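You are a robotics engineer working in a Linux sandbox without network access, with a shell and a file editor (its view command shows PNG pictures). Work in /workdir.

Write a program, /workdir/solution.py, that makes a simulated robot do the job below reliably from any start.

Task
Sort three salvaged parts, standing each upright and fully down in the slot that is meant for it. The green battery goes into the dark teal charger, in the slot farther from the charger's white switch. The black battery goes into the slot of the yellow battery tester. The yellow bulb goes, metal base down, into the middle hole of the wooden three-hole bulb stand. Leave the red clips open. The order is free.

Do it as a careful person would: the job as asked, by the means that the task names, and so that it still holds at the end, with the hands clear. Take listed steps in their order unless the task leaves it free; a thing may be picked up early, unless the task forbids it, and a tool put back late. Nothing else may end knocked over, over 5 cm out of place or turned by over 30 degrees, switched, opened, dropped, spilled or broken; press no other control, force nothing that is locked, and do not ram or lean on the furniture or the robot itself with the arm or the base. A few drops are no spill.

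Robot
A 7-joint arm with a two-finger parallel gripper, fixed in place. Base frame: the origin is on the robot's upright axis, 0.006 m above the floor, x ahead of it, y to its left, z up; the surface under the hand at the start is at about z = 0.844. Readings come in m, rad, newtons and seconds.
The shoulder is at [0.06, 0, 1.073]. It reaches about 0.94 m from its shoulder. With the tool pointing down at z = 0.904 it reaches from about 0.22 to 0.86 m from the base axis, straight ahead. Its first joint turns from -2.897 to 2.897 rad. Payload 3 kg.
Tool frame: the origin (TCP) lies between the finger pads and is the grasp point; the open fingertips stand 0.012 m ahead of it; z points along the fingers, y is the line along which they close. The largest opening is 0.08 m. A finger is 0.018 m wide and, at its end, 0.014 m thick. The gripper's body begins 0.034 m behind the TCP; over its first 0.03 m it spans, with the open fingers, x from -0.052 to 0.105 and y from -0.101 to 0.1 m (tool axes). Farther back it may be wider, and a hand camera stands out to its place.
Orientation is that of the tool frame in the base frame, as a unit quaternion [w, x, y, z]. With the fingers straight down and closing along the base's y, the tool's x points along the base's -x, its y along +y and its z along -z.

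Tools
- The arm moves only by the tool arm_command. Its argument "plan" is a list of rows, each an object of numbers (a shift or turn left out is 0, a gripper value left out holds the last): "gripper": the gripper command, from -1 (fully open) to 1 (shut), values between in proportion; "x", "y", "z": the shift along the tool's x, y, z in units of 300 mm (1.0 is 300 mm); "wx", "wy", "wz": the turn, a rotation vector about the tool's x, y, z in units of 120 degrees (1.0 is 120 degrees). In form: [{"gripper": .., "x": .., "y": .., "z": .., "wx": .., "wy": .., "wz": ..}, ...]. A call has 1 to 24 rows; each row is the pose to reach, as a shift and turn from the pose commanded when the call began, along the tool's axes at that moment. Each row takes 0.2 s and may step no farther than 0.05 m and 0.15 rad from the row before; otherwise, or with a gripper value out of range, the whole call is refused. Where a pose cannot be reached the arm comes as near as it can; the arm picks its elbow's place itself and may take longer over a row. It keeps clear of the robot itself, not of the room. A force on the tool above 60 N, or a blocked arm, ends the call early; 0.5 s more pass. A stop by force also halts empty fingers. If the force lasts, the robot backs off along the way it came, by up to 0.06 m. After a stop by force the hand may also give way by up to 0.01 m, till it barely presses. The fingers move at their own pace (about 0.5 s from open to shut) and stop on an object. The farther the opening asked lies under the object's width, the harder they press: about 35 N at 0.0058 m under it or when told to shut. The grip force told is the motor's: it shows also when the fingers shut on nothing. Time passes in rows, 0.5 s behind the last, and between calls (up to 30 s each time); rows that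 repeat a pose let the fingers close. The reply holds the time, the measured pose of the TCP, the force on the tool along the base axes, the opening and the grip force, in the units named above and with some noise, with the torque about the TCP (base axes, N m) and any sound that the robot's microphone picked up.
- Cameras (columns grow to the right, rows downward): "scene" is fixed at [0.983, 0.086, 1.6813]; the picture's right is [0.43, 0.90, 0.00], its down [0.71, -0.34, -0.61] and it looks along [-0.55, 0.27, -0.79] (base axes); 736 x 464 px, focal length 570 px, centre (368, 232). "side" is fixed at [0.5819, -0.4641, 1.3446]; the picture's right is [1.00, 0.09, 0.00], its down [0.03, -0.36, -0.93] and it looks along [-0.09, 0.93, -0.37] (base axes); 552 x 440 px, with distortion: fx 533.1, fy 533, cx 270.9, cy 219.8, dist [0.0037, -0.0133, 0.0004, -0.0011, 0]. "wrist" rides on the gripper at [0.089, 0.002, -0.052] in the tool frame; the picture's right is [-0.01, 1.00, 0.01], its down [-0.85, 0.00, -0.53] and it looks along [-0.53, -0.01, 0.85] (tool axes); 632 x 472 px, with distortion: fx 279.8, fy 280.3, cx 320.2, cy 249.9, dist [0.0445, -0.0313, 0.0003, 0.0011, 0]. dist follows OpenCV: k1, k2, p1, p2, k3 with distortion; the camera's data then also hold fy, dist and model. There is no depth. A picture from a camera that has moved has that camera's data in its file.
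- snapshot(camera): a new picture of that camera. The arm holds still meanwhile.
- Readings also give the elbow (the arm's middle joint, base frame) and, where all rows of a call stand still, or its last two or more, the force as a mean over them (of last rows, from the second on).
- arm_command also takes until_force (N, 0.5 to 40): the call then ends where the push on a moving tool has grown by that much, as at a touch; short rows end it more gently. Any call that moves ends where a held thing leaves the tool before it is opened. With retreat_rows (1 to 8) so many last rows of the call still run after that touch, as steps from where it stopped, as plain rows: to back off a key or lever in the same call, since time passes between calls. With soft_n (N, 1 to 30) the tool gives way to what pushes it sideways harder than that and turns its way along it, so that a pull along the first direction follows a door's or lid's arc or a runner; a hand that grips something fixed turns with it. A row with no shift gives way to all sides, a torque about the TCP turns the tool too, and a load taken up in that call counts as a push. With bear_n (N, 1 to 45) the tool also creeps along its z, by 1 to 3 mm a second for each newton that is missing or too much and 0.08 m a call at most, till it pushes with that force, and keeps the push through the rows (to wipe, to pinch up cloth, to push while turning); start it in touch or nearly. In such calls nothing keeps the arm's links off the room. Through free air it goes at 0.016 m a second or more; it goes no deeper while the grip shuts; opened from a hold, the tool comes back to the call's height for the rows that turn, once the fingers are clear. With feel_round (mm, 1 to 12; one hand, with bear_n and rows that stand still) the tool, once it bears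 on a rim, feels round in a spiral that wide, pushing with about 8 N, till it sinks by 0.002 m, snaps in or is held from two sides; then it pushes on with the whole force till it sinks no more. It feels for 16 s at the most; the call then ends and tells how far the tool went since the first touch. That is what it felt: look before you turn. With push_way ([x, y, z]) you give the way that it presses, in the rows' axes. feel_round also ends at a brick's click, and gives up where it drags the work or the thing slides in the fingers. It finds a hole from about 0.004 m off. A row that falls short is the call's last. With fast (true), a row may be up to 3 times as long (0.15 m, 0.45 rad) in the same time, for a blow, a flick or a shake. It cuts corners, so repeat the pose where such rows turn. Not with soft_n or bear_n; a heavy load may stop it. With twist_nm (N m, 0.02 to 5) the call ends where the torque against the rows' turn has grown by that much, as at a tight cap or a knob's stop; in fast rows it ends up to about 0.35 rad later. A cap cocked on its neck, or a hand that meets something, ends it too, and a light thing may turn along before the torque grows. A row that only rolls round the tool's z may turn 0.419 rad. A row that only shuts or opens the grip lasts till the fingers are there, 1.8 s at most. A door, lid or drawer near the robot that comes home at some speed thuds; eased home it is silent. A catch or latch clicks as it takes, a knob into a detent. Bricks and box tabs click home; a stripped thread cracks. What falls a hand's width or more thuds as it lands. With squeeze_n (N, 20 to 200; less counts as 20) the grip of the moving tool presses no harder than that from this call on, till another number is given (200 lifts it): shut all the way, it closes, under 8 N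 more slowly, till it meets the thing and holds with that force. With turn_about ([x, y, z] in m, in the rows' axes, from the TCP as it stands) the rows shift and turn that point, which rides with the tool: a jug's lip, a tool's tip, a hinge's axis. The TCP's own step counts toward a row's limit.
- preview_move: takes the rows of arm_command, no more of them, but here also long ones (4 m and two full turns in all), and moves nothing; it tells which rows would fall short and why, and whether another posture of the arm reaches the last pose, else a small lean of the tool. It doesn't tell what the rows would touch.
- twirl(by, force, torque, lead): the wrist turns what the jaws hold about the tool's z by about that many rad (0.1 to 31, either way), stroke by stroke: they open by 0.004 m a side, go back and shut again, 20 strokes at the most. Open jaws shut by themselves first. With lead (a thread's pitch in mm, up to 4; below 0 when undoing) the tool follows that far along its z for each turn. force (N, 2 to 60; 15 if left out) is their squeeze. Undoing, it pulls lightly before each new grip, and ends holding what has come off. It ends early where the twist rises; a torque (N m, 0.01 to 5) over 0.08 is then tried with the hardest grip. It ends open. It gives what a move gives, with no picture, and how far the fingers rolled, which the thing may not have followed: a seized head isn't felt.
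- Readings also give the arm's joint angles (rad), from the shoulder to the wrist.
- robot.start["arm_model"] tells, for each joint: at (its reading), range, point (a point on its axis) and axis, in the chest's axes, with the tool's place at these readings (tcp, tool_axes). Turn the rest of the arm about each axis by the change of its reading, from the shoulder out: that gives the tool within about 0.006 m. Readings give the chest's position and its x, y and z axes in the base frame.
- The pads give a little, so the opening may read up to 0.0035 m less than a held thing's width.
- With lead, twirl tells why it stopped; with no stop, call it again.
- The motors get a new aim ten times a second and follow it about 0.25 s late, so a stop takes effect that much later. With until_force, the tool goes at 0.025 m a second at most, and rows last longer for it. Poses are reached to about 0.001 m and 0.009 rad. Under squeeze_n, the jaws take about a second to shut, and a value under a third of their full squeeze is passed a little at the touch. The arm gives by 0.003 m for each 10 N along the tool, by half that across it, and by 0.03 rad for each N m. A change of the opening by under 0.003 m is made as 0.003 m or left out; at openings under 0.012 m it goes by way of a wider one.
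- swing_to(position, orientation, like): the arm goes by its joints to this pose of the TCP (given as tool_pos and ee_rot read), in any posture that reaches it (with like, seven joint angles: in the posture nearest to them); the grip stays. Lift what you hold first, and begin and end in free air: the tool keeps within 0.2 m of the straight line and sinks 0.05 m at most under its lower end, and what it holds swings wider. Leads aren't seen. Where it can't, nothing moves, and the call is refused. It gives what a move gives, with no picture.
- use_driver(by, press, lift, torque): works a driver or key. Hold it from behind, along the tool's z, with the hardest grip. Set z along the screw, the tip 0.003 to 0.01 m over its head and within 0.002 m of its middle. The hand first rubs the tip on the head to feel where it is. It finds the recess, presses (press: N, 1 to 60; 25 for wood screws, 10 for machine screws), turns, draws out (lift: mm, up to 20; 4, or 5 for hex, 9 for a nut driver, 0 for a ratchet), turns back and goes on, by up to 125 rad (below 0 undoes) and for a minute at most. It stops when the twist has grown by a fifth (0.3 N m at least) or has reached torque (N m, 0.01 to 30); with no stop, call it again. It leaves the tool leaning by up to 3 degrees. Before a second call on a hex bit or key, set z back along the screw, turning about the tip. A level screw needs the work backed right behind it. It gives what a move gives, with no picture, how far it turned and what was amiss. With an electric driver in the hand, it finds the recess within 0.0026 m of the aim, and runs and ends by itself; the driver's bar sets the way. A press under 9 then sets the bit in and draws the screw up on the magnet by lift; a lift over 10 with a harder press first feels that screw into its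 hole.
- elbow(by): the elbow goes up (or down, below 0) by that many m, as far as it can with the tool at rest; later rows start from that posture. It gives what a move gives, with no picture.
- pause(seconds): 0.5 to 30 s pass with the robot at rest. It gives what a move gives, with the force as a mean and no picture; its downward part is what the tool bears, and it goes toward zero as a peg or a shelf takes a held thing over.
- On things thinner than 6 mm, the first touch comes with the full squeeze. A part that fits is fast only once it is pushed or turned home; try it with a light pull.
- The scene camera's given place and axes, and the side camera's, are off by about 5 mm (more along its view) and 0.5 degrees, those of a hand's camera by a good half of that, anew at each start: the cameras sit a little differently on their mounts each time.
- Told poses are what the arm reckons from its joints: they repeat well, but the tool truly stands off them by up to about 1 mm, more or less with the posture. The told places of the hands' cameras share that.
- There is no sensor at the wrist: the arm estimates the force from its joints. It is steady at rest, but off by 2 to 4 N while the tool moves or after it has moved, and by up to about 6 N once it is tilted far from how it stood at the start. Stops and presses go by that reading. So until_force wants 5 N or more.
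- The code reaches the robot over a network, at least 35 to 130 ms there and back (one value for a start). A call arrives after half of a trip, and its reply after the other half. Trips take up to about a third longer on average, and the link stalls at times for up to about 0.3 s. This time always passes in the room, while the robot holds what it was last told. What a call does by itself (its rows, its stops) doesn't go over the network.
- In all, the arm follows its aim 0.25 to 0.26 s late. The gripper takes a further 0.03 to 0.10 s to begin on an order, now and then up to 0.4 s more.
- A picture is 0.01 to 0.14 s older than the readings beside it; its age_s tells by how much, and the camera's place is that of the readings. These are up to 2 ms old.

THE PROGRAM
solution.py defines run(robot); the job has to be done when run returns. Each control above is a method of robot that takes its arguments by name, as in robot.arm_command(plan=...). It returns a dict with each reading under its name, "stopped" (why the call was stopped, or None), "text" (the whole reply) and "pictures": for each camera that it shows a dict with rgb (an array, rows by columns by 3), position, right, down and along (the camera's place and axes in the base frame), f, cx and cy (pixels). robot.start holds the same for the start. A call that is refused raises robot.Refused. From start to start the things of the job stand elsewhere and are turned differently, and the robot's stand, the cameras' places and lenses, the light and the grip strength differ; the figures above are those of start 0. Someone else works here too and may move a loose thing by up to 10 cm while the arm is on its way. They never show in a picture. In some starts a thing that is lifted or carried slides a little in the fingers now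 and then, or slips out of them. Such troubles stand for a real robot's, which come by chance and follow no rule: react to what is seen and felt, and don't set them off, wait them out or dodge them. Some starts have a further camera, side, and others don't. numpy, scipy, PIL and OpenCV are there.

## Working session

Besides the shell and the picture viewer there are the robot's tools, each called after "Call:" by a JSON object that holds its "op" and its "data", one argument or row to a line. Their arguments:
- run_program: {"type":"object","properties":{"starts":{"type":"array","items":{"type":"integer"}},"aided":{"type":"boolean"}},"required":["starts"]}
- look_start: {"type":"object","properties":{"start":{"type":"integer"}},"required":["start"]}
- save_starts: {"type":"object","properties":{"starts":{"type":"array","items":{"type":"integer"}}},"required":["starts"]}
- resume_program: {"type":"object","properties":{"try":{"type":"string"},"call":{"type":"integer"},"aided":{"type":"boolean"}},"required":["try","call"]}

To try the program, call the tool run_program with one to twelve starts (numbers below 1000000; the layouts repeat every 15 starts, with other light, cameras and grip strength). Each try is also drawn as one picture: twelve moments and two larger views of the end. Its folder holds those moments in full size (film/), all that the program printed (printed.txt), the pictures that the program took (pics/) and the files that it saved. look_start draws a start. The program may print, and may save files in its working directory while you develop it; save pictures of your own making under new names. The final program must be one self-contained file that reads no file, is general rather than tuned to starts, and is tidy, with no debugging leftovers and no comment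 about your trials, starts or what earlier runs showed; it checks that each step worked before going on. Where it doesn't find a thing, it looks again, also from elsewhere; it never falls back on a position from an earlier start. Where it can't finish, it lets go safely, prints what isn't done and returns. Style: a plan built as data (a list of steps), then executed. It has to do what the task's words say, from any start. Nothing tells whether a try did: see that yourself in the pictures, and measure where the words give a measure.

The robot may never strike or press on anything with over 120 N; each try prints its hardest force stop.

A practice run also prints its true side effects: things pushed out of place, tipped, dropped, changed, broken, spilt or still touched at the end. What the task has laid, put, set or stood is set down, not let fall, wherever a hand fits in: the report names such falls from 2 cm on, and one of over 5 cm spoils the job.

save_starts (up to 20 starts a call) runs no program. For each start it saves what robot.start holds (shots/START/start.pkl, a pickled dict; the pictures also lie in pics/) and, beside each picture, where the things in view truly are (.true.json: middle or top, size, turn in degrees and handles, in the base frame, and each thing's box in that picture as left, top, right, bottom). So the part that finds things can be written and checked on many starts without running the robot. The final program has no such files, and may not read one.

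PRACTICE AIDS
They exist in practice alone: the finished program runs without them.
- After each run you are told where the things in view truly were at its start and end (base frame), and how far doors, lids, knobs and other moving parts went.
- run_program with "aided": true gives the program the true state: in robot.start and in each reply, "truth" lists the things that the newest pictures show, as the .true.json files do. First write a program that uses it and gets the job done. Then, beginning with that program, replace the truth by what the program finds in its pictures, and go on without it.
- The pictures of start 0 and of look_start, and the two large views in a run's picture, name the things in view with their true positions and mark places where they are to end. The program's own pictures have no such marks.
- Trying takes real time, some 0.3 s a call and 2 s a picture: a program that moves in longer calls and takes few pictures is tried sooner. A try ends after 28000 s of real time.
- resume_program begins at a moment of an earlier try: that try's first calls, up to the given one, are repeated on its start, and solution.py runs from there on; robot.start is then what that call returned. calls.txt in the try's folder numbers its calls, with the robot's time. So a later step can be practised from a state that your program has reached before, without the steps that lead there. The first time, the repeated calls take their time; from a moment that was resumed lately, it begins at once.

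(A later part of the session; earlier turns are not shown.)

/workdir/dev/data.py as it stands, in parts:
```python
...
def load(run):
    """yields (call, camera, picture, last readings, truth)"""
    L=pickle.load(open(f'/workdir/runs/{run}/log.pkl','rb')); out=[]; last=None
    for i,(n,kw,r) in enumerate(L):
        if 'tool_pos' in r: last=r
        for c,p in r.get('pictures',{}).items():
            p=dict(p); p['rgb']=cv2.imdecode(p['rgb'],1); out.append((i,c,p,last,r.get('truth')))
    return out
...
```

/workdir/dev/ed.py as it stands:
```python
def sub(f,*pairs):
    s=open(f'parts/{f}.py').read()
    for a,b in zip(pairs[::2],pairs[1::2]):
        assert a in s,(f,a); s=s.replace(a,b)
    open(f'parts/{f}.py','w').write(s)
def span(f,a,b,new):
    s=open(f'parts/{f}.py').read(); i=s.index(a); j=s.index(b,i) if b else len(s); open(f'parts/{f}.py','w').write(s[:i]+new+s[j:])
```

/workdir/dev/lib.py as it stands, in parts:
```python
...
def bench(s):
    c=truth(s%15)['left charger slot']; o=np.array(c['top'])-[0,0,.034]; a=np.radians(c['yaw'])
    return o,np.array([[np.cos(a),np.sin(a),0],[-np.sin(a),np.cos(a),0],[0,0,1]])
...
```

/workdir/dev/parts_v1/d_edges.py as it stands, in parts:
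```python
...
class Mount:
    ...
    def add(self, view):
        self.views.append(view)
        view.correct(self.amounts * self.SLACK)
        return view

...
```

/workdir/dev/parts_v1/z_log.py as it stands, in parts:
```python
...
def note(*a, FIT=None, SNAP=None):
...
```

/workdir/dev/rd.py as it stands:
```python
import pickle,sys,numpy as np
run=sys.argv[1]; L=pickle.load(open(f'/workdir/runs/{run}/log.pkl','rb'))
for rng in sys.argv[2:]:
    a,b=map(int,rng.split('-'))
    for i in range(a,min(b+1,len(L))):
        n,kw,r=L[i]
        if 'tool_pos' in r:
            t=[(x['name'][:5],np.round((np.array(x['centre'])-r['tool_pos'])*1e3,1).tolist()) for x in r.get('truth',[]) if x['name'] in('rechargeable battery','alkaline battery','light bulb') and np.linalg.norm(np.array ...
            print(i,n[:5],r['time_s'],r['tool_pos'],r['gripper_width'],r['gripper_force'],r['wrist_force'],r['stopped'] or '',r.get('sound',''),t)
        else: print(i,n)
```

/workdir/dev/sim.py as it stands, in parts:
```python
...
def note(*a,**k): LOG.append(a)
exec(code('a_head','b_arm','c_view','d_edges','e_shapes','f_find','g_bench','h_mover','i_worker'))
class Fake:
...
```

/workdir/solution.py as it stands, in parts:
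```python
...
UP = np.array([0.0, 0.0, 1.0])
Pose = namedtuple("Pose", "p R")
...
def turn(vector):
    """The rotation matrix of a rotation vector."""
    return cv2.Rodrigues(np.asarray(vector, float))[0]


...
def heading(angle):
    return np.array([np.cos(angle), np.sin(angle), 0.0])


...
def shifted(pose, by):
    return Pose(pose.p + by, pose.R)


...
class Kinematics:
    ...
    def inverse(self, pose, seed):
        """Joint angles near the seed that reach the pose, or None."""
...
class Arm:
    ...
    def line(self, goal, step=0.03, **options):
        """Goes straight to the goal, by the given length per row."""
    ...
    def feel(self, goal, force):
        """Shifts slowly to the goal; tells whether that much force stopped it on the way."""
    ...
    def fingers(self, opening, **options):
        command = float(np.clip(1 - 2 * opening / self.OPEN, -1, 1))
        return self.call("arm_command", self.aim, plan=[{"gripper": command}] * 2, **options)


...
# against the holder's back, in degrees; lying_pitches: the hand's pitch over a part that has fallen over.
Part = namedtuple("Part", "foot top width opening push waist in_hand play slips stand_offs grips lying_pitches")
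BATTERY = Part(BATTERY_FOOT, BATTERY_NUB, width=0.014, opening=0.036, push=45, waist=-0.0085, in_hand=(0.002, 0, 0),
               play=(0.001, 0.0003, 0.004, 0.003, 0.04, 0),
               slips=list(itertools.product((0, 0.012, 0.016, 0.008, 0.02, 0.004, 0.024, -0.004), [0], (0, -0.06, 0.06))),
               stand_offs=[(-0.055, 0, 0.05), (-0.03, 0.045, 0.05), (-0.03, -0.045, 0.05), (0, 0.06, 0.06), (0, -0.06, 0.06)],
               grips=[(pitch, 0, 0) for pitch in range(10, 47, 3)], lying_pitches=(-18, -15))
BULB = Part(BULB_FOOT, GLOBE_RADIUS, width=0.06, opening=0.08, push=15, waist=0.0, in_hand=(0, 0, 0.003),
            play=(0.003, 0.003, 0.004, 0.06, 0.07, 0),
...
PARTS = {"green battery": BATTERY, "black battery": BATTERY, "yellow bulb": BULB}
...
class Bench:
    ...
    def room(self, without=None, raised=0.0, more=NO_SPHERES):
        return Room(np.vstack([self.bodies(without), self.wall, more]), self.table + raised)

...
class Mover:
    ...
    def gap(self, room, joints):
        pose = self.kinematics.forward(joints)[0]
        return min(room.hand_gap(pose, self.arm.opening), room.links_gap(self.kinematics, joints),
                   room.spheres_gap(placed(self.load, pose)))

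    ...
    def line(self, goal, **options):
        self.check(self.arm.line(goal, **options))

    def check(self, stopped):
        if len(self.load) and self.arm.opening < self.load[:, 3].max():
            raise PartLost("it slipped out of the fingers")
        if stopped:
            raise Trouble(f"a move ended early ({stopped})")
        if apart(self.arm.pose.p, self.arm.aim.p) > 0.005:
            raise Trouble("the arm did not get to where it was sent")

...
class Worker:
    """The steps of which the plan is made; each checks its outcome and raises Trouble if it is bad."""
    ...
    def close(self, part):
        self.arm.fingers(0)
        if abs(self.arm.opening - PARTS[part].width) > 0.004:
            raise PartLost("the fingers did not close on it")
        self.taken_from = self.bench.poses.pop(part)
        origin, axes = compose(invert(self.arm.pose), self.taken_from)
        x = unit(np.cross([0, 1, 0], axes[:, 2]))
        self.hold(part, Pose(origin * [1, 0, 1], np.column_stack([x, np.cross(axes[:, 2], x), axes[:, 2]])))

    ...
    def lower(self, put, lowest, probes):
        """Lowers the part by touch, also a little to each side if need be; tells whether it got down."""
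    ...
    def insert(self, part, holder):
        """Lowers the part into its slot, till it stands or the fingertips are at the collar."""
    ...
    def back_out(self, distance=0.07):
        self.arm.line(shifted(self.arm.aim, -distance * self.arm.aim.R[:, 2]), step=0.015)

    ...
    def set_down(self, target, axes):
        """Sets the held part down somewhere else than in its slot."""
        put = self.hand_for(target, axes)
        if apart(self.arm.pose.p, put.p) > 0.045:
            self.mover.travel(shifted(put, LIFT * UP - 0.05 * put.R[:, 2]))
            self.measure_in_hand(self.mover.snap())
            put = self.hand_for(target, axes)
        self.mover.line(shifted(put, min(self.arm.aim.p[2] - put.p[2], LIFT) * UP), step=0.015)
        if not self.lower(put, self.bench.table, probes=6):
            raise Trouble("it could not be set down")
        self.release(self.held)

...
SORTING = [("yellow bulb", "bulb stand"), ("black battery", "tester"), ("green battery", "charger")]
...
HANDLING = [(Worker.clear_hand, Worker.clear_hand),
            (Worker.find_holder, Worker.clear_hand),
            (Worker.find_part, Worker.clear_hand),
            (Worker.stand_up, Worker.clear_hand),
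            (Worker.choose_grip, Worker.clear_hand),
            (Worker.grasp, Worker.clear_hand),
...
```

```bash
cd /workdir; cat > dev/tl.py <<'E'
import pickle,sys,numpy as np
run,name=sys.argv[1:3]; L=pickle.load(open(f'/workdir/runs/{run}/log.pkl','rb'))
a,b=map(int,sys.argv[3].split('-')); last=None
for i in range(a,min(b+1,len(L))):
    n,kw,r=L[i]
    if n=='snapshot':
        t=[(x.get('centre') or x.get('top'),x.get('tilt'),x.get('turn')) for x in r.get('truth',[]) if x['name']==name]
        if t and t!=last: print(i,t); last=t
E
python3 dev/tl.py 013_start49 "alkaline battery" 60-125; python3 dev/tl.py 013_start49 "battery tester slot" 60-125;  python3 dev/tl.py 013_start49 "rechargeable battery" 90-125; python3 dev/tl.py 013_start49 "left charger slot" 60-125; python3 dev/rd.py 013_start49 76-86 106-116; python3 - <<'E'
import pickle
L=pickle.load(open('/workdir/runs/013_start49/log.pkl','rb'))
for t in L[118][2]['truth']: print(t)
E
```

```text
60 [([0.548, 0.162, 0.879], 0, None)]
75 [([0.548, 0.161, 0.912], 0, None)]
78 [([0.46, 0.016, 0.964], 2, None)]
81 [([0.455, -0.044, 0.907], 1, None)]
85 [([0.456, -0.043, 0.904], 4, None)]
60 [([0.454, -0.044, 0.878], None, None)]
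90 [([0.57, 0.282, 0.879], 0, None)]
104 [([0.571, 0.282, 0.913], 0, None)]
108 [([0.796, 0.263, 0.96], 0, None)]
111 [([0.851, 0.258, 0.912], 0, None)]
115 [([0.849, 0.26, 0.91], 4, None)]
60 [([0.85, 0.259, 0.884], None, None)]
76 arm_c 163.2 [0.5339, 0.1623, 0.9683] 0.0137 63.1 [0.3, 0.0, -1.3]   [('alkal', [2.1, 0.7, -7.3])]
77 swing 164.8 [0.4567, 0.0154, 0.9722] 0.0137 63.3 [0.8, -0.7, -1.1]   [('alkal', [2.3, 0.6, -8.2])]
78 snapshot
79 arm_c 166.6 [0.4523, -0.0448, 0.9487] 0.0137 62.8 [-0.2, 0.1, -1.4]   [('alkal', [2.7, 0.8, -7.7])]
80 arm_c 169.1 [0.4522, -0.0451, 0.9144] 0.0137 62.7 [-0.8, -0.3, -0.9]   [('alkal', [2.8, 1.1, -7.4])]
81 snapshot
82 arm_c 170.4 [0.4521, -0.0451, 0.9142] 0.0277 0.0 [-0.9, -0.5, -0.5]   [('alkal', [3.9, 2.1, -10.2])]
83 arm_c 172.0 [0.4354, -0.0441, 0.9824] 0.0277 0.0 [0.2, -0.2, -0.7]   [('alkal', [20.6, 1.1, -78.4])]
84 swing 173.6 [0.3894, -0.0831, 1.0014] 0.0277 0.1 [0.1, 0.2, -1.2]   []
85 snapshot
86 swing 177.3 [0.4217, 0.0722, 0.9537] 0.0277 0.1 [-0.8, -0.6, 0.8]   []
106 swing 206.7 [0.7197, 0.2354, 1.0709] 0.0135 62.4 [-0.8, 0.9, 0.2]   [('recha', [1.3, 1.6, -8.9])]
107 swing 208.2 [0.7945, 0.2619, 0.9683] 0.0135 62.8 [-1.3, 0.7, -1.9]   [('recha', [1.5, 1.1, -8.3])]
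108 snapshot
109 arm_c 210.2 [0.8495, 0.2571, 0.9553] 0.0135 62.5 [-0.9, 0.2, -0.5]   [('recha', [1.5, 0.9, -8.3])]
110 arm_c 212.7 [0.8493, 0.2569, 0.9207] 0.0134 63.3 [0.2, -0.1, -1.7]   [('recha', [1.7, 1.1, -8.7])]
111 snapshot
112 arm_c 214.0 [0.8492, 0.2569, 0.9206] 0.0283 0.1 [0.2, -0.2, -1.5]   [('recha', [-0.2, 3.1, -10.6])]
113 arm_c 215.7 [0.8299, 0.2594, 0.9871] 0.0283 0.1 [-0.8, 0.2, -0.8]   [('recha', [19.1, 0.6, -77.1])]
114 swing 217.4 [0.7752, 0.1969, 0.9936] 0.0283 0.1 [-0.4, -0.6, -0.5]   []
115 snapshot
116 swing 218.8 [0.7349, 0.186, 1.0705] 0.0283 0.0 [0.3, -0.9, -1.2]   []
{'name': 'rechargeable battery', 'centre': [0.849, 0.26, 0.91], 'size': [0.014, 0.013, 0.05], 'yaw': 34.0, 'tilt': 4, 'foot_top_z': [0.884, 0.936]}
{'name': 'left charger slot', 'top': [0.85, 0.259, 0.884], 'size': [0.018, 0.018], 'yaw': -87.0}
{'name': 'alkaline battery', 'centre': [0.456, -0.043, 0.904], 'size': [0.014, 0.013, 0.05], 'yaw': 89.0, 'tilt': 4, 'foot_top_z': [0.879, 0.93]}
{'name': 'battery tester slot', 'top': [0.454, -0.044, 0.878], 'size': [0.018, 0.018], 'yaw': -86.0}
{'name': 'light bulb', 'centre': [0.628, -0.019, 0.915], 'size': [0.06, 0.06, 0.106], 'yaw': 93.0, 'tilt': 0, 'foot_top_z': [0.862, 0.968]}
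{'name': 'middle bulb stand hole', 'top': [0.627, -0.018, 0.861], 'size': [0.03, 0.03], 'yaw': -95.0}
{'name': 'used battery box', 'centre': [0.713, 0.308, 0.884], 'size': [0.094, 0.075, 0.068], 'yaw': -87.0, 'tilt': 0, 'foot_top_z': [0.85, 0.918]}
{'name': 'left charger clip', 'centre': [0.871, 0.26, 0.952], 'handles': [[0.875, 0.26, 0.967]], 'moves': 'turns', 'axis': [-0.04, 1.0, 0.0], 'pivot': [0.868, 0.26, 0.937], 'now': 100.0, 'shut_open': [0.0, 100.0]}
{'name': 'right charger clip', 'centre': [0.873, 0.22, 0.952], 'handles': [[0.876, 0.22, 0.967]], 'moves': 'turns', 'axis': [-0.04, 1.0, 0.0], 'pivot': [0.87, 0.22, 0.937], 'now': 100.0, 'shut_open': [0.0, 100.0]}
{'name': 'battery charger', 'centre': [0.832, 0.213, 0.892], 'size': [0.15, 0.1, 0.084], 'yaw': -87.0, 'tilt': 0, 'foot_top_z': [0.85, 0.934]}
{'name': 'battery charger switch', 'centre': [0.846, 0.164, 0.89], 'handles': [[0.845, 0.164, 0.893]], 'moves': 'turns', 'axis': [-0.04, 1.0, 0.0], 'pivot': [0.846, 0.164, 0.889], 'now': -12.0, 'shut_open': [-12.0, 12.0]}
{'name': 'battery charger cord', 'centre': [0.974, 0.256, 0.885], 'corners': [[1.008, 0.279, 0.974], [1.004, 0.286, 0.903], [0.884, 0.215, 0.865], [0.884, 0.215, 0.865]], 'top_z': 0.98}
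{'name': 'battery charger plug', 'centre': [1.018, 0.281, 1.01], 'size': [0.036, 0.036, 0.041], 'yaw': -87.0, 'tilt': 90, 'foot_top_z': [0.992, 1.028]}
{'name': 'battery tray', 'centre': [0.592, 0.222, 0.86], 'size': [0.2, 0.13, 0.02], 'yaw': -91.0, 'tilt': 0, 'foot_top_z': [0.85, 0.87]}
{'name': 'blue cabinet drawer in the fifth row and first col', 'centre': [0.956, 0.181, 1.182], 'handles': [[0.883, 0.178, 1.177]], 'moves': 'slides', 'axis': [-1.0, -0.04, 0.0], 'now': 0.0, 'shut_open': [0.0, 0.095]}
{'name': 'light bulb', 'centre': [0.633, 0.048, 0.915], 'size': [0.06, 0.06, 0.106], 'yaw': -95.0, 'tilt': 0, 'foot_top_z': [0.862, 0.968]}
```

```bash
cd /workdir; cat > dev/mv.py <<'E'
import pickle,sys,glob,numpy as np
for run in sys.argv[1:]:
    try: L=pickle.load(open(f'{run}/log.pkl','rb'))
    except Exception as e: continue
    last={}; out=[]
    for i,(n,kw,r) in enumerate(L):
        if n not in('snapshot','start'): continue
        for x in r.get('truth',[]):
            if x['name'] in('light bulb',) or 'cord' in x['name']: continue
            p=np.array(x.get('centre') or x.get('top'))
            if x['name'] in last and np.linalg.norm(p-last[x['name']][1])>.004 and not(x['name'].endswith(' battery') and abs(p[2]-last[x['name']][1][2])>.003): out.append((last[x['name']][0],i,x['name'][:24],((p-last[x['name']][1])*1e3).round().tolist()))
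            last[x['name']]=(i,p)
    print(run,out[:6])
E
python3 dev/mv.py runs/0*
```

```text
Traceback (most recent call last):
  File "/workdir/dev/mv.py", line 6, in <module>
    for i,(n,kw,r) in enumerate(L):
          ^^^^^^^^
ValueError: too many values to unpack (expected 3)
```

```bash
cd /workdir; ls runs | tr '\n' ' '; sed -i 's/for i,(n,kw,r) in enumerate(L):/for i,e in enumerate(L):\n        if len(e)!=3 or not isinstance(e,tuple): break\n        n,kw,r=e/' dev/mv.py; python3 dev/mv.py runs/0*
```

```text
003_start13 004_start13 005_start0 006_start1 006_start10 006_start11 006_start12 006_start2 006_start3 006_start4 006_start5 006_start6 006_start7 006_start8 006_start9 007_start2 008_start9 009_start0 009_start9 010_start0 010_start5 010_start6 010_start9 011_start46 011_start47 011_start48 011_start49 011_start52 011_start53 012_start49 012_start55 012_start56 012_start57 012_start58 012_start59 013_start2 013_start49 013_start56 runs/004_start13 []
runs/005_start0 [(46, 46, 'game disc', [118.0, -101.0, 0.0]), (46, 48, 'game disc', [-118.0, 101.0, 0.0]), (48, 48, 'game disc', [118.0, -101.0, 0.0]), (48, 51, 'game disc', [-118.0, 101.0, 0.0]), (51, 51, 'game disc', [118.0, -101.0, 0.0]), (51, 52, 'game disc', [-118.0, 101.0, 0.0])]
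runs/006_start1 [(50, 50, 'wooden dowel', [23.0, -27.0, 0.0]), (50, 53, 'wooden dowel', [-23.0, 27.0, 0.0]), (57, 57, 'wooden dowel', [23.0, -27.0, 0.0])]
runs/006_start10 [(0, 0, 'game disc', [-7.0, -155.0, 0.0]), (0, 46, 'game disc', [7.0, 155.0, 0.0]), (46, 46, 'game disc', [-7.0, -155.0, 0.0]), (46, 46, 'disc rest', [-7.0, -155.0, 0.0]), (46, 48, 'game disc', [7.0, 155.0, 0.0]), (46, 48, 'disc rest', [7.0, 155.0, 0.0])]
runs/006_start11 [(46, 46, 'game disc', [3.0, -155.0, 0.0]), (46, 48, 'game disc', [-3.0, 155.0, 0.0]), (48, 48, 'game disc', [3.0, -155.0, 0.0]), (48, 49, 'game disc', [-3.0, 155.0, 0.0]), (49, 49, 'game disc', [3.0, -155.0, 0.0])]
runs/006_start12 [(48, 48, 'game disc', [13.0, -154.0, 0.0]), (48, 50, 'game disc', [-13.0, 154.0, 0.0])]
runs/006_start2 [(0, 0, 'game disc', [115.0, -104.0, 0.0]), (0, 0, 'disc rest', [115.0, -104.0, 0.0])]
runs/006_start3 [(0, 0, 'game disc', [0.0, -155.0, 0.0]), (0, 0, 'disc rest', [0.0, -155.0, 0.0]), (0, 48, 'game disc', [0.0, 155.0, 0.0]), (0, 48, 'disc rest', [0.0, 155.0, 0.0]), (48, 48, 'game disc', [0.0, -155.0, 0.0]), (48, 50, 'game disc', [0.0, 155.0, 0.0])]
runs/006_start4 []
runs/006_start5 []
runs/006_start6 [(37, 37, 'wooden dowel', [20.0, -28.0, 0.0]), (37, 40, 'wooden dowel', [-20.0, 28.0, 0.0]), (40, 40, 'wooden dowel', [20.0, -28.0, 0.0]), (40, 43, 'wooden dowel', [-20.0, 28.0, 0.0]), (43, 43, 'wooden dowel', [20.0, -28.0, 0.0]), (43, 44, 'wooden dowel', [-20.0, 28.0, 0.0])]
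runs/006_start7 []
runs/006_start8 [(0, 0, 'game disc', [18.0, -154.0, 0.0]), (0, 0, 'disc rest', [18.0, -154.0, 0.0]), (50, 50, 'wooden dowel', [23.0, -26.0, 0.0]), (50, 53, 'wooden dowel', [-23.0, 26.0, 0.0]), (53, 53, 'wooden dowel', [23.0, -26.0, 0.0]), (53, 56, 'wooden dowel', [-23.0, 26.0, 0.0])]
runs/006_start9 [(47, 47, 'game disc', [99.0, -120.0, 0.0]), (47, 49, 'game disc', [-99.0, 120.0, 0.0]), (64, 64, 'wooden bead', [33.0, -9.0, 0.0]), (64, 67, 'wooden bead', [-33.0, 9.0, 0.0]), (67, 67, 'wooden bead', [33.0, -9.0, 0.0])]
runs/008_start9 []
runs/009_start0 [(12, 12, 'game disc', [118.0, -101.0, 0.0]), (12, 14, 'game disc', [-118.0, 101.0, 0.0]), (16, 16, 'game disc', [118.0, -101.0, 0.0]), (16, 18, 'game disc', [-118.0, 101.0, 0.0]), (35, 35, 'game disc', [118.0, -101.0, 0.0]), (35, 37, 'game disc', [-118.0, 101.0, 0.0])]
runs/009_start9 [(100, 106, 'left charger slot', [-3.0, 3.0, 0.0]), (100, 106, 'battery charger switch', [-3.0, 3.0, 0.0]), (100, 106, 'right charger clip', [-3.0, 3.0, 0.0]), (110, 110, 'game disc', [99.0, -120.0, 0.0]), (110, 114, 'game disc', [-99.0, 120.0, 0.0]), (135, 135, 'game disc', [99.0, -120.0, 0.0])]
runs/010_start0 [(12, 12, 'game disc', [118.0, -101.0, 0.0]), (12, 14, 'game disc', [-118.0, 101.0, 0.0]), (80, 80, 'game disc', [118.0, -101.0, 0.0]), (80, 83, 'game disc', [-118.0, 101.0, 0.0]), (83, 83, 'game disc', [118.0, -101.0, 0.0]), (83, 95, 'game disc', [-118.0, 101.0, 0.0])]
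runs/010_start5 [(6, 6, 'game disc', [-114.0, -104.0, 0.0]), (6, 7, 'game disc', [114.0, 104.0, 0.0]), (7, 7, 'game disc', [-114.0, -104.0, 0.0]), (7, 9, 'game disc', [114.0, 104.0, 0.0]), (11, 11, 'game disc', [-114.0, -104.0, 0.0]), (11, 13, 'game disc', [114.0, 104.0, 0.0])]
runs/010_start6 [(87, 87, 'game disc', [4.0, -155.0, 0.0]), (87, 89, 'game disc', [-4.0, 155.0, 0.0])]
runs/010_start9 []
runs/011_start46 [(6, 6, 'game disc', [14.0, -155.0, 0.0]), (6, 6, 'disc rest', [14.0, -155.0, 0.0]), (6, 7, 'game disc', [-14.0, 155.0, 0.0]), (6, 7, 'disc rest', [-14.0, 155.0, 0.0]), (7, 7, 'game disc', [14.0, -155.0, 0.0]), (7, 7, 'disc rest', [14.0, -155.0, 0.0])]
runs/011_start47 [(4, 4, 'game disc', [115.0, -104.0, 0.0]), (4, 4, 'disc rest', [115.0, -104.0, 0.0]), (4, 6, 'game disc', [-115.0, 104.0, 0.0]), (4, 6, 'disc rest', [-115.0, 104.0, 0.0]), (6, 6, 'game disc', [115.0, -104.0, 0.0]), (6, 6, 'disc rest', [115.0, -104.0, 0.0])]
runs/011_start48 [(6, 6, 'game disc', [0.0, -155.0, 0.0]), (6, 6, 'disc rest', [0.0, -155.0, 0.0]), (6, 7, 'game disc', [0.0, 155.0, 0.0]), (6, 7, 'disc rest', [0.0, 155.0, 0.0]), (7, 7, 'game disc', [0.0, -155.0, 0.0]), (7, 7, 'disc rest', [0.0, -155.0, 0.0])]
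runs/011_start49 [(11, 11, 'game disc', [6.0, -155.0, 0.0]), (11, 14, 'game disc', [-6.0, 155.0, 0.0]), (70, 70, 'game disc', [6.0, -155.0, 0.0]), (70, 73, 'game disc', [-6.0, 155.0, 0.0]), (86, 86, 'game disc', [6.0, -155.0, 0.0]), (86, 89, 'game disc', [-6.0, 155.0, 0.0])]
runs/011_start52 []
runs/011_start53 [(4, 4, 'game disc', [18.0, -154.0, 0.0]), (4, 6, 'game disc', [-18.0, 154.0, 0.0]), (6, 6, 'game disc', [18.0, -154.0, 0.0]), (6, 6, 'disc rest', [18.0, -154.0, 0.0]), (6, 7, 'game disc', [-18.0, 154.0, 0.0]), (6, 7, 'disc rest', [-18.0, 154.0, 0.0])]
runs/012_start49 [(13, 13, 'game disc', [6.0, -155.0, 0.0]), (13, 15, 'game disc', [-6.0, 155.0, 0.0]), (210, 219, 'game disc', [-12.0, -8.0, 0.0]), (219, 219, 'game disc', [18.0, -147.0, 0.0]), (219, 221, 'game disc', [-18.0, 147.0, 0.0]), (239, 239, 'game disc', [18.0, -147.0, 0.0])]
runs/012_start55 [(0, 0, 'game disc', [-7.0, -155.0, 0.0]), (0, 8, 'game disc', [7.0, 155.0, 0.0]), (4, 19, 'cabinet foot', [19.0, -29.0, 0.0]), (76, 76, 'game disc', [-7.0, -155.0, 0.0]), (76, 76, 'disc rest', [-7.0, -155.0, 0.0]), (76, 79, 'game disc', [7.0, 155.0, 0.0])]
runs/012_start56 [(123, 123, 'game disc', [3.0, -155.0, 0.0]), (123, 123, 'disc rest', [3.0, -155.0, 0.0]), (123, 124, 'game disc', [-3.0, 155.0, 0.0]), (123, 124, 'disc rest', [-3.0, 155.0, 0.0]), (124, 124, 'game disc', [3.0, -155.0, 0.0]), (124, 124, 'disc rest', [3.0, -155.0, 0.0])]
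runs/012_start57 [(0, 0, 'spare drawer knob', [7.0, -80.0, -120.0]), (0, 0, 'cork', [7.0, -80.0, -120.0]), (13, 13, 'game disc', [13.0, -155.0, 0.0]), (13, 15, 'game disc', [-13.0, 155.0, 0.0]), (51, 51, 'game disc', [13.0, -155.0, 0.0]), (51, 53, 'game disc', [-13.0, 155.0, 0.0])]
runs/012_start58 []
runs/012_start59 []
runs/013_start2 [(0, 0, 'game disc', [115.0, -104.0, 0.0]), (0, 0, 'disc rest', [115.0, -104.0, 0.0]), (0, 6, 'game disc', [-115.0, 104.0, 0.0]), (0, 6, 'disc rest', [-115.0, 104.0, 0.0]), (22, 22, 'game disc', [115.0, -104.0, 0.0]), (22, 25, 'game disc', [-115.0, 104.0, 0.0])]
runs/013_start49 [(14, 14, 'game disc', [6.0, -155.0, 0.0]), (14, 16, 'game disc', [-6.0, 155.0, 0.0]), (60, 60, 'game disc', [6.0, -155.0, 0.0]), (60, 62, 'game disc', [-6.0, 155.0, 0.0]), (81, 81, 'game disc', [6.0, -155.0, 0.0]), (81, 85, 'game disc', [-6.0, 155.0, 0.0])]
runs/013_start56 []
```

```bash
cd /workdir; sed -i "s/if x\['name'\] in('light bulb',) or 'cord' in x\['name'\]: continue/if x['name'] not in('rechargeable battery','alkaline battery','battery charger','battery tester','bulb stand','battery tray','used battery box','test lamp','bulb tester'): continue/" dev/mv.py; python3 dev/mv.py runs/0* | grep -v '\[\]$'; python3 - <<'E'
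import json,glob
names=set()
for f in glob.glob('/workdir/shots/*/pics/*.true.json'):
    d=json.load(open(f))
    for t in (d if isinstance(d,list) else d.get('things',[])): names.add(t['name'][:22])
print(sorted(names))
E
```

```text
runs/005_start0 [(87, 89, 'bulb stand', [4.0, 0.0, 0.0])]
['alkaline battery', 'battery charger', 'battery tester', 'battery tester button', 'battery tester clip', 'battery tester slot', 'battery tray', 'bulb stand', 'cork', 'disc rest', 'game disc', 'hex nut', 'left charger clip', 'left charger slot', 'light bulb', 'middle bulb stand hole', 'rechargeable battery', 'right charger clip', 'six millimetre hex bol', 'used battery box', 'wooden bead']
```

```bash
cd /workdir/dev; cat > /tmp/e.py <<'E'
import sys; sys.path.insert(0,'.')
from ed import *
sub('f_find','push=45, waist=-0.0085','squeeze=200, push=45, waist=-0.005',
 '(0, 0.012, 0.016, 0.008, 0.02, 0.004, 0.024, -0.004)','(0, 0.012, 0.016, 0.008, 0.02, 0.004, 0.024, 0.028, -0.004)',
 'opening=0.08, push=15','opening=0.08, squeeze=25, push=15',
 'width opening push waist','width opening squeeze push waist')
sub('i_worker','''        self.arm.fingers(0)
        if abs(self.arm.opening - PARTS''','''        self.arm.fingers(0, squeeze_n=PARTS[part].squeeze)
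        if abs(self.arm.opening - PARTS''',
'''        if not self.lower(put, self.bench.table, probes=6):
            raise''','''        if PARTS[self.held] is BATTERY:
            self.arm.feel(shifted(put, -0.012 * UP), 6)
        elif not self.lower(put, self.bench.table, probes=6):
            raise''')
E
python3 - < /tmp/e.py
cat > build.sh <<'E'
cd /workdir/dev
if [ "$1" = final ]; then cat parts/[a-j]_*.py | grep -v '^ *note(' > ../solution.py; else cat parts/[a-j]_*.py parts/z_log.py $1 > ../solution.py; fi
python3 -c "import sys; sys.path.insert(0,'/workdir'); sys.dont_write_bytecode=True; import solution" && wc -l ../solution.py
E
mkdir -p tests; cat > tests/topple.py <<'E'

# practice only: lays each battery over in the tray once, to exercise the recovery
SORTING[:] = SORTING[1:]
_lift, _done = Worker.lift, set()
def lift(self, part, holder):
    if part in _done: return _lift(self, part, holder)
    _done.add(part)
    rng = np.random.default_rng(int(abs(self.pick.p[0]) * 1e6))
    self.mover.line(shifted(self.pick, 0.008 * UP), step=0.008)
    best = None
    for _ in range(30):
        T = turn(0.45 * heading(rng.uniform(0, 6.28)))
        goal = Pose(self.arm.aim.p, T @ self.arm.aim.R)
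        j = self.kinematics.inverse(goal, self.arm.joints)
        if j is not None and np.abs(j - self.arm.joints).max() < 0.9 and self.mover.gap(self.bench.room(), j) > 0.003: break
    self.arm.line(goal)
    self.arm.fingers(0.03); self.back_out(0.04); self.arm.fingers(0)
    self.mover.check(None)
HANDLING[:] = [(lift if a is _lift else a, b) for a, b in HANDLING]
E
sh build.sh tests/topple.py
```

```text
1645 ../solution.py
```

Call:
{"op": "run_program", "data": {
  "starts": [55,57,58],
  "aided": true
}}

```text
start 55: the program crashed; ended at 137 s after 62 calls; force stops 0; side effects: none; picture: runs/014_start55/film.png
truly, at the start (base frame, m): rechargeable battery middle [0.584, -0.036, 0.879], turned 119.0 degrees; left charger slot top [0.832, 0.047, 0.884], turned -93.0 degrees; alkaline battery middle [0.584, 0.114, 0.879], turned -35.0 degrees; battery tester slot top [0.421, -0.217, 0.878], turned -81.0 degrees; light bulb middle [0.814, -0.337, 0.943], turned -93.0 degrees; middle bulb stand hole top [0.58, -0.224, 0.861], turned -75.0 degrees; battery tester clip middle [0.442, -0.213, 0.946], turned to 100.0 degrees (shut 0.0, open 100.0); battery tester button middle [0.346, -0.229, 0.881], slid to -0.0 (shut 0.0, open 0.003); battery tester middle [0.385, -0.223, 0.889], turned -81.0 degrees; light bulb middle [0.563, -0.16, 0.915], turned -75.0 degrees; light bulb middle [0.597, -0.288, 0.915], turned -75.0 degrees; bulb stand middle [0.58, -0.224, 0.867], turned -75.0 degrees; game disc middle [0.55, -0.425, 0.871], turned -93.0 degrees; disc rest middle [0.55, -0.425, 0.86], turned -93.0 degrees; battery tray middle [0.573, 0.042, 0.86], turned -80.0 degrees; game disc middle [0.543, -0.58, 0.871], turned -43.0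 degrees
truly, at the end (base frame, m): rechargeable battery middle [0.584, -0.036, 0.879], turned 119.0 degrees; left charger slot top [0.832, 0.047, 0.884], turned -93.0 degrees; alkaline battery middle [0.586, 0.122, 0.86], turned -69.0 degrees; battery tester slot top [0.421, -0.217, 0.878], turned -81.0 degrees; light bulb middle [0.814, -0.337, 0.943], turned -93.0 degrees; middle bulb stand hole top [0.58, -0.224, 0.861], turned -75.0 degrees; battery tray middle [0.573, 0.042, 0.86], turned -80.0 degrees; used battery box middle [0.7, 0.108, 0.887], turned -93.0 degrees; light bulb middle [0.563, -0.16, 0.915], turned -75.0 degrees; battery tester clip middle [0.442, -0.213, 0.946], turned to 100.0 degrees (shut 0.0, open 100.0); battery charger middle [0.81, 0.003, 0.892], turned -93.0 degrees; top left bench drawer middle [0.55, -0.075, 0.684], slid to 0.0 (shut 0.0, open 0.56); battery tester middle [0.385, -0.223, 0.889], turned -81.0 degrees; bulb stand middle [0.58, -0.224, 0.867], turned -75.0 degrees; left charger clip middle [0.854, 0.046, 0.952], turned to 100.0 degrees (shut 0.0, open 100.0); battery charger switch middle [0.819, -0.047, 0.89], turned to -12.0 degrees (shut -12.0, open 12.0)
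truly, parts that move: battery tester clip turns from 0 (shut) to 100 (open) degrees: 100 at the start, 100 to 100 on the way, 100 at the end; battery tester button slides from 0 (shut) to 3 (open) mm: -0 at the start, -0 to -0 on the way, -0 at the end; left charger clip turns from 0 (shut) to 100 (open) degrees: 100 at the start, 100 to 100 on the way, 100 at the end; right charger clip turns from 0 (shut) to 100 (open) degrees: 100 at the start, 100 to 100 on the way, 100 at the end; battery charger switch turns from -12 (shut) to 12 (open) degrees: -12 at the start, -12 to -12 on the way, -12 at the end; top left bench drawer slides from 0 (shut) to 560 (open) mm: 0 at the start, 0 to 0 on the way, 0 at the end; blue cabinet drawer in the fifth row and first col slides from 0 (shut) to 95 (open) mm: 0 at the start, 0 to 0 on the way, 0 at the end; blue cabinet drawer in the fifth row and second co slides from 0 (shut) to 95 (open) mm: 0 at the start, 0 to 0 on the way, 0 at the end
Trying again: standing the black battery in the tester, as it slipped out of the fingers.
Traceback (most recent call last):
  File "solution.py", line 1619, in run
    _run(_spy)
    ~~~~^^^^^^
  File "solution.py", line 1553, in run
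    step.action(worker, *step.arguments)
    ~~~~~~~~~~~^^^^^^^^^^^^^^^^^^^^^^^^^
  File "solution.py", line 1471, in stand_up
    room = self.bench.room(without=part, more=placed(TRAY_RIM, self.find("tray", [(0.9, 0.3), (-0.9, 0.3)]).pose))
                                                               ~~~~~~~~~^^^^^^^^^^^^^^^^^^^^^^^^^^^^^^^^^^^
  File "solution.py", line 1159, in find
    fit = self.bench.locate(name, views, guess)
  File "solution.py", line 958, in locate
    fits = [self.measure(name, views, place) for place in [guess] + self.candidates(name, views, guess.p, self.NEAR)]
            ~~~~~~~~~~~~^^^^^^^^^^^^^^^^^^^^
  File "solution.py", line 953, in measure
    note("measure", name, len(views), fit.pose.p, "moved", ((fit.pose.p - guess.p) * 1e3).round(1), "support %.2f" % fit.support(), "" if upright(guess) else fit.pose.R[:, 2], FIT=(name, fit))
    ~~~~^^^^^^^^^^^^^^^^^^^^^^^^^^^^^^^^^^^^^^^^^^^^^^^^^^^^^^^^^^^^^^^^^^^^^^^^^^^^^^^^^^^^^^^^^^^^^^^^^^^^^^^^^^^^^^^^^^^^^^^^^^^^^^^^^^^^^^^^^^^^^^^^^^^^^^^^^^^^^^^^^^^^^^^^^^^^^^^^^^^^^^^^
  File "solution.py", line 1600, in note
    t, raw = _true(name, c)
             ~~~~~^^^^^^^^^
  File "solution.py", line 1590, in _true
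    c = [(np.array(t.get("centre") or t["top"]), t) for t in _spy.truth if t["name"] == _NAMES[name]]
                                                                                        ~~~~~~^^^^^^
KeyError: 'tray'

start 57: the program crashed; ended at 116 s after 54 calls; force stops 0; side effects: none; picture: runs/014_start57/film.png
truly, at the start (base frame, m): rechargeable battery middle [0.598, 0.182, 0.884], turned -148.0 degrees; left charger slot top [0.825, 0.158, 0.889], turned -85.0 degrees; alkaline battery middle [0.525, 0.107, 0.884], turned 22.0 degrees; battery tester slot top [0.455, -0.156, 0.883], turned -82.0 degrees; light bulb middle [0.858, -0.225, 0.948], turned -85.0 degrees; middle bulb stand hole top [0.606, -0.149, 0.866], turned -66.0 degrees; battery tray middle [0.575, 0.12, 0.865], turned -85.0 degrees; used battery box middle [0.686, 0.202, 0.889], turned -85.0 degrees; light bulb middle [0.579, -0.089, 0.92], turned -66.0 degrees; spare drawer knob middle [0.901, 0.096, 1.307], turned 119.0 degrees; left charger clip middle [0.847, 0.16, 0.957], turned to 100.0 degrees (shut 0.0, open 100.0); right charger clip middle [0.85, 0.12, 0.957], turned to 100.0 degrees (shut 0.0, open 100.0); cork middle [0.901, 0.096, 1.365], turned 17.0 degrees; spare drawer knob middle [0.908, 0.016, 1.187], turned -20.0 degrees; battery tester clip middle [0.476, -0.153, 0.951], turned to 100.0 degrees (shut 0.0, open 100.0); cork middle [0.908, 0.016, 1.245], turned -122.0 degrees
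truly, at the end (base frame, m): rechargeable battery middle [0.598, 0.182, 0.884], turned -148.0 degrees; left charger slot top [0.825, 0.158, 0.889], turned -85.0 degrees; alkaline battery middle [0.549, 0.131, 0.866], turned -147.0 degrees; battery tester slot top [0.455, -0.156, 0.883], turned -82.0 degrees; light bulb middle [0.858, -0.225, 0.948], turned -85.0 degrees; middle bulb stand hole top [0.606, -0.149, 0.866], turned -66.0 degrees; battery tray middle [0.574, 0.12, 0.865], turned -85.0 degrees; used battery box middle [0.686, 0.202, 0.889], turned -85.0 degrees; light bulb middle [0.579, -0.089, 0.92], turned -66.0 degrees; battery tester clip middle [0.476, -0.153, 0.951], turned to 100.0 degrees (shut 0.0, open 100.0); battery charger middle [0.809, 0.112, 0.897], turned -85.0 degrees; battery tester middle [0.419, -0.161, 0.894], turned -82.0 degrees; bulb stand middle [0.606, -0.149, 0.872], turned -66.0 degrees; battery tester button middle [0.38, -0.166, 0.886], slid to -0.0 (shut 0.0, open 0.003); left charger clip middle [0.847, 0.16, 0.957], turned to 100.0 degrees (shut 0.0, open 100.0); battery charger switch middle [0.825, 0.063, 0.895], turned to -12.0 degrees (shut -12.0, open 12.0)
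truly, parts that move: left charger clip turns from 0 (shut) to 100 (open) degrees: 100 at the start, 100 to 100 on the way, 100 at the end; right charger clip turns from 0 (shut) to 100 (open) degrees: 100 at the start, 100 to 100 on the way, 100 at the end; battery tester clip turns from 0 (shut) to 100 (open) degrees: 100 at the start, 100 to 100 on the way, 100 at the end; battery tester button slides from 0 (shut) to 3 (open) mm: -0 at the start, -0 to -0 on the way, -0 at the end; battery charger switch turns from -12 (shut) to 12 (open) degrees: -12 at the start, -12 to -12 on the way, -12 at the end; blue cabinet drawer in the fifth row and first col slides from 0 (shut) to 95 (open) mm: 0 at the start, 0 to 0 on the way, 0 at the end
Trying again: standing the black battery in the tester, as it slipped out of the fingers.
Traceback (most recent call last):
  File "solution.py", line 1619, in run
    _run(_spy)
    ~~~~^^^^^^
  File "solution.py", line 1553, in run
    step.action(worker, *step.arguments)
    ~~~~~~~~~~~^^^^^^^^^^^^^^^^^^^^^^^^^
  File "solution.py", line 1471, in stand_up
    room = self.bench.room(without=part, more=placed(TRAY_RIM, self.find("tray", [(0.9, 0.3), (-0.9, 0.3)]).pose))
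                                                               ~~~~~~~~~^^^^^^^^^^^^^^^^^^^^^^^^^^^^^^^^^^^
  File "solution.py", line 1159, in find
    fit = self.bench.locate(name, views, guess)
  File "solution.py", line 958, in locate
    fits = [self.measure(name, views, place) for place in [guess] + self.candidates(name, views, guess.p, self.NEAR)]
            ~~~~~~~~~~~~^^^^^^^^^^^^^^^^^^^^
  File "solution.py", line 953, in measure
    note("measure", name, len(views), fit.pose.p, "moved", ((fit.pose.p - guess.p) * 1e3).round(1), "support %.2f" % fit.support(), "" if upright(guess) else fit.pose.R[:, 2], FIT=(name, fit))
    ~~~~^^^^^^^^^^^^^^^^^^^^^^^^^^^^^^^^^^^^^^^^^^^^^^^^^^^^^^^^^^^^^^^^^^^^^^^^^^^^^^^^^^^^^^^^^^^^^^^^^^^^^^^^^^^^^^^^^^^^^^^^^^^^^^^^^^^^^^^^^^^^^^^^^^^^^^^^^^^^^^^^^^^^^^^^^^^^^^^^^^^^^^^^
  File "solution.py", line 1600, in note
    t, raw = _true(name, c)
             ~~~~~^^^^^^^^^
  File "solution.py", line 1590, in _true
    c = [(np.array(t.get("centre") or t["top"]), t) for t in _spy.truth if t["name"] == _NAMES[name]]
                                                                                        ~~~~~~^^^^^^
KeyError: 'tray'

start 58: the program crashed; ended at 124 s after 58 calls; force stops 0; side effects: none; picture: runs/014_start58/film.png
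truly, at the start (base frame, m): rechargeable battery middle [0.588, 0.22, 0.88], turned -169.0 degrees; left charger slot top [0.812, 0.19, 0.884], turned -84.0 degrees; alkaline battery middle [0.538, 0.107, 0.88], turned 135.0 degrees; battery tester slot top [0.428, -0.143, 0.878], turned -90.0 degrees; light bulb middle [0.851, -0.193, 0.943], turned -84.0 degrees; middle bulb stand hole top [0.588, -0.109, 0.862], turned -66.0 degrees; battery tester clip middle [0.45, -0.143, 0.946], turned to 100.0 degrees (shut 0.0, open 100.0); battery tester button middle [0.352, -0.143, 0.881], slid to -0.0 (shut 0.0, open 0.003); battery tester middle [0.392, -0.143, 0.889], turned -90.0 degrees; light bulb middle [0.561, -0.048, 0.915], turned -66.0 degrees; light bulb middle [0.615, -0.169, 0.915], turned -66.0 degrees; bulb stand middle [0.588, -0.109, 0.867], turned -66.0 degrees; game disc middle [0.602, -0.318, 0.873], turned -84.0 degrees; disc rest middle [0.602, -0.318, 0.861], turned -84.0 degrees; battery tray middle [0.554, 0.139, 0.86], turned -78.0 degrees
truly, at the end (base frame, m): rechargeable battery middle [0.588, 0.22, 0.88], turned -169.0 degrees; left charger slot top [0.812, 0.19, 0.884], turned -84.0 degrees; alkaline battery middle [0.538, 0.111, 0.861], turned -151.0 degrees; battery tester slot top [0.428, -0.143, 0.878], turned -90.0 degrees; light bulb middle [0.851, -0.193, 0.943], turned -84.0 degrees; middle bulb stand hole top [0.588, -0.109, 0.862], turned -66.0 degrees; battery tray middle [0.554, 0.139, 0.86], turned -78.0 degrees; used battery box middle [0.672, 0.231, 0.884], turned -84.0 degrees; light bulb middle [0.561, -0.048, 0.915], turned -66.0 degrees; battery tester clip middle [0.45, -0.143, 0.946], turned to 100.0 degrees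 (shut 0.0, open 100.0); bulb stand middle [0.588, -0.109, 0.867], turned -66.0 degrees; top left bench drawer middle [0.551, 0.028, 0.684], slid to 0.0 (shut 0.0, open 0.56); battery tester middle [0.392, -0.143, 0.889], turned -90.0 degrees; battery charger middle [0.797, 0.143, 0.892], turned -84.0 degrees; battery tester button middle [0.352, -0.143, 0.881], slid to -0.0 (shut 0.0, open 0.003); left charger clip middle [0.834, 0.192, 0.952], turned to 100.0 degrees (shut 0.0, open 100.0)
truly, parts that move: battery tester clip turns from 0 (shut) to 100 (open) degrees: 100 at the start, 100 to 100 on the way, 100 at the end; battery tester button slides from 0 (shut) to 3 (open) mm: -0 at the start, -0 to -0 on the way, -0 at the end; left charger clip turns from 0 (shut) to 100 (open) degrees: 100 at the start, 100 to 100 on the way, 100 at the end; right charger clip turns from 0 (shut) to 100 (open) degrees: 100 at the start, 100 to 100 on the way, 100 at the end; battery charger switch turns from -12 (shut) to 12 (open) degrees: -12 at the start, -12 to -12 on the way, -12 at the end; top left bench drawer slides from 0 (shut) to 560 (open) mm: 0 at the start, 0 to 0 on the way, 0 at the end; blue cabinet drawer in the fifth row and first col slides from 0 (shut) to 95 (open) mm: 0 at the start, 0 to 0 on the way, 0 at the end; blue cabinet drawer in the fifth row and second co slides from 0 (shut) to 95 (open) mm: 0 at the start, 0 to 0 on the way, 0 at the end
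Trying again: standing the black battery in the tester, as it slipped out of the fingers.
Traceback (most recent call last):
  File "solution.py", line 1619, in run
    _run(_spy)
    ~~~~^^^^^^
  File "solution.py", line 1553, in run
    step.action(worker, *step.arguments)
    ~~~~~~~~~~~^^^^^^^^^^^^^^^^^^^^^^^^^
  File "solution.py", line 1471, in stand_up
    room = self.bench.room(without=part, more=placed(TRAY_RIM, self.find("tray", [(0.9, 0.3), (-0.9, 0.3)]).pose))
                                                               ~~~~~~~~~^^^^^^^^^^^^^^^^^^^^^^^^^^^^^^^^^^^
  File "solution.py", line 1159, in find
    fit = self.bench.locate(name, views, guess)
  File "solution.py", line 958, in locate
    fits = [self.measure(name, views, place) for place in [guess] + self.candidates(name, views, guess.p, self.NEAR)]
            ~~~~~~~~~~~~^^^^^^^^^^^^^^^^^^^^
  File "solution.py", line 953, in measure
    note("measure", name, len(views), fit.pose.p, "moved", ((fit.pose.p - guess.p) * 1e3).round(1), "support %.2f" % fit.support(), "" if upright(guess) else fit.pose.R[:, 2], FIT=(name, fit))
    ~~~~^^^^^^^^^^^^^^^^^^^^^^^^^^^^^^^^^^^^^^^^^^^^^^^^^^^^^^^^^^^^^^^^^^^^^^^^^^^^^^^^^^^^^^^^^^^^^^^^^^^^^^^^^^^^^^^^^^^^^^^^^^^^^^^^^^^^^^^^^^^^^^^^^^^^^^^^^^^^^^^^^^^^^^^^^^^^^^^^^^^^^^^^
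  File "solution.py", line 1600, in note
    t, raw = _true(name, c)
             ~~~~~^^^^^^^^^
  File "solution.py", line 1590, in _true
    c = [(np.array(t.get("centre") or t["top"]), t) for t in _spy.truth if t["name"] == _NAMES[name]]
                                                                                        ~~~~~~^^^^^^
KeyError: 'tray'
```

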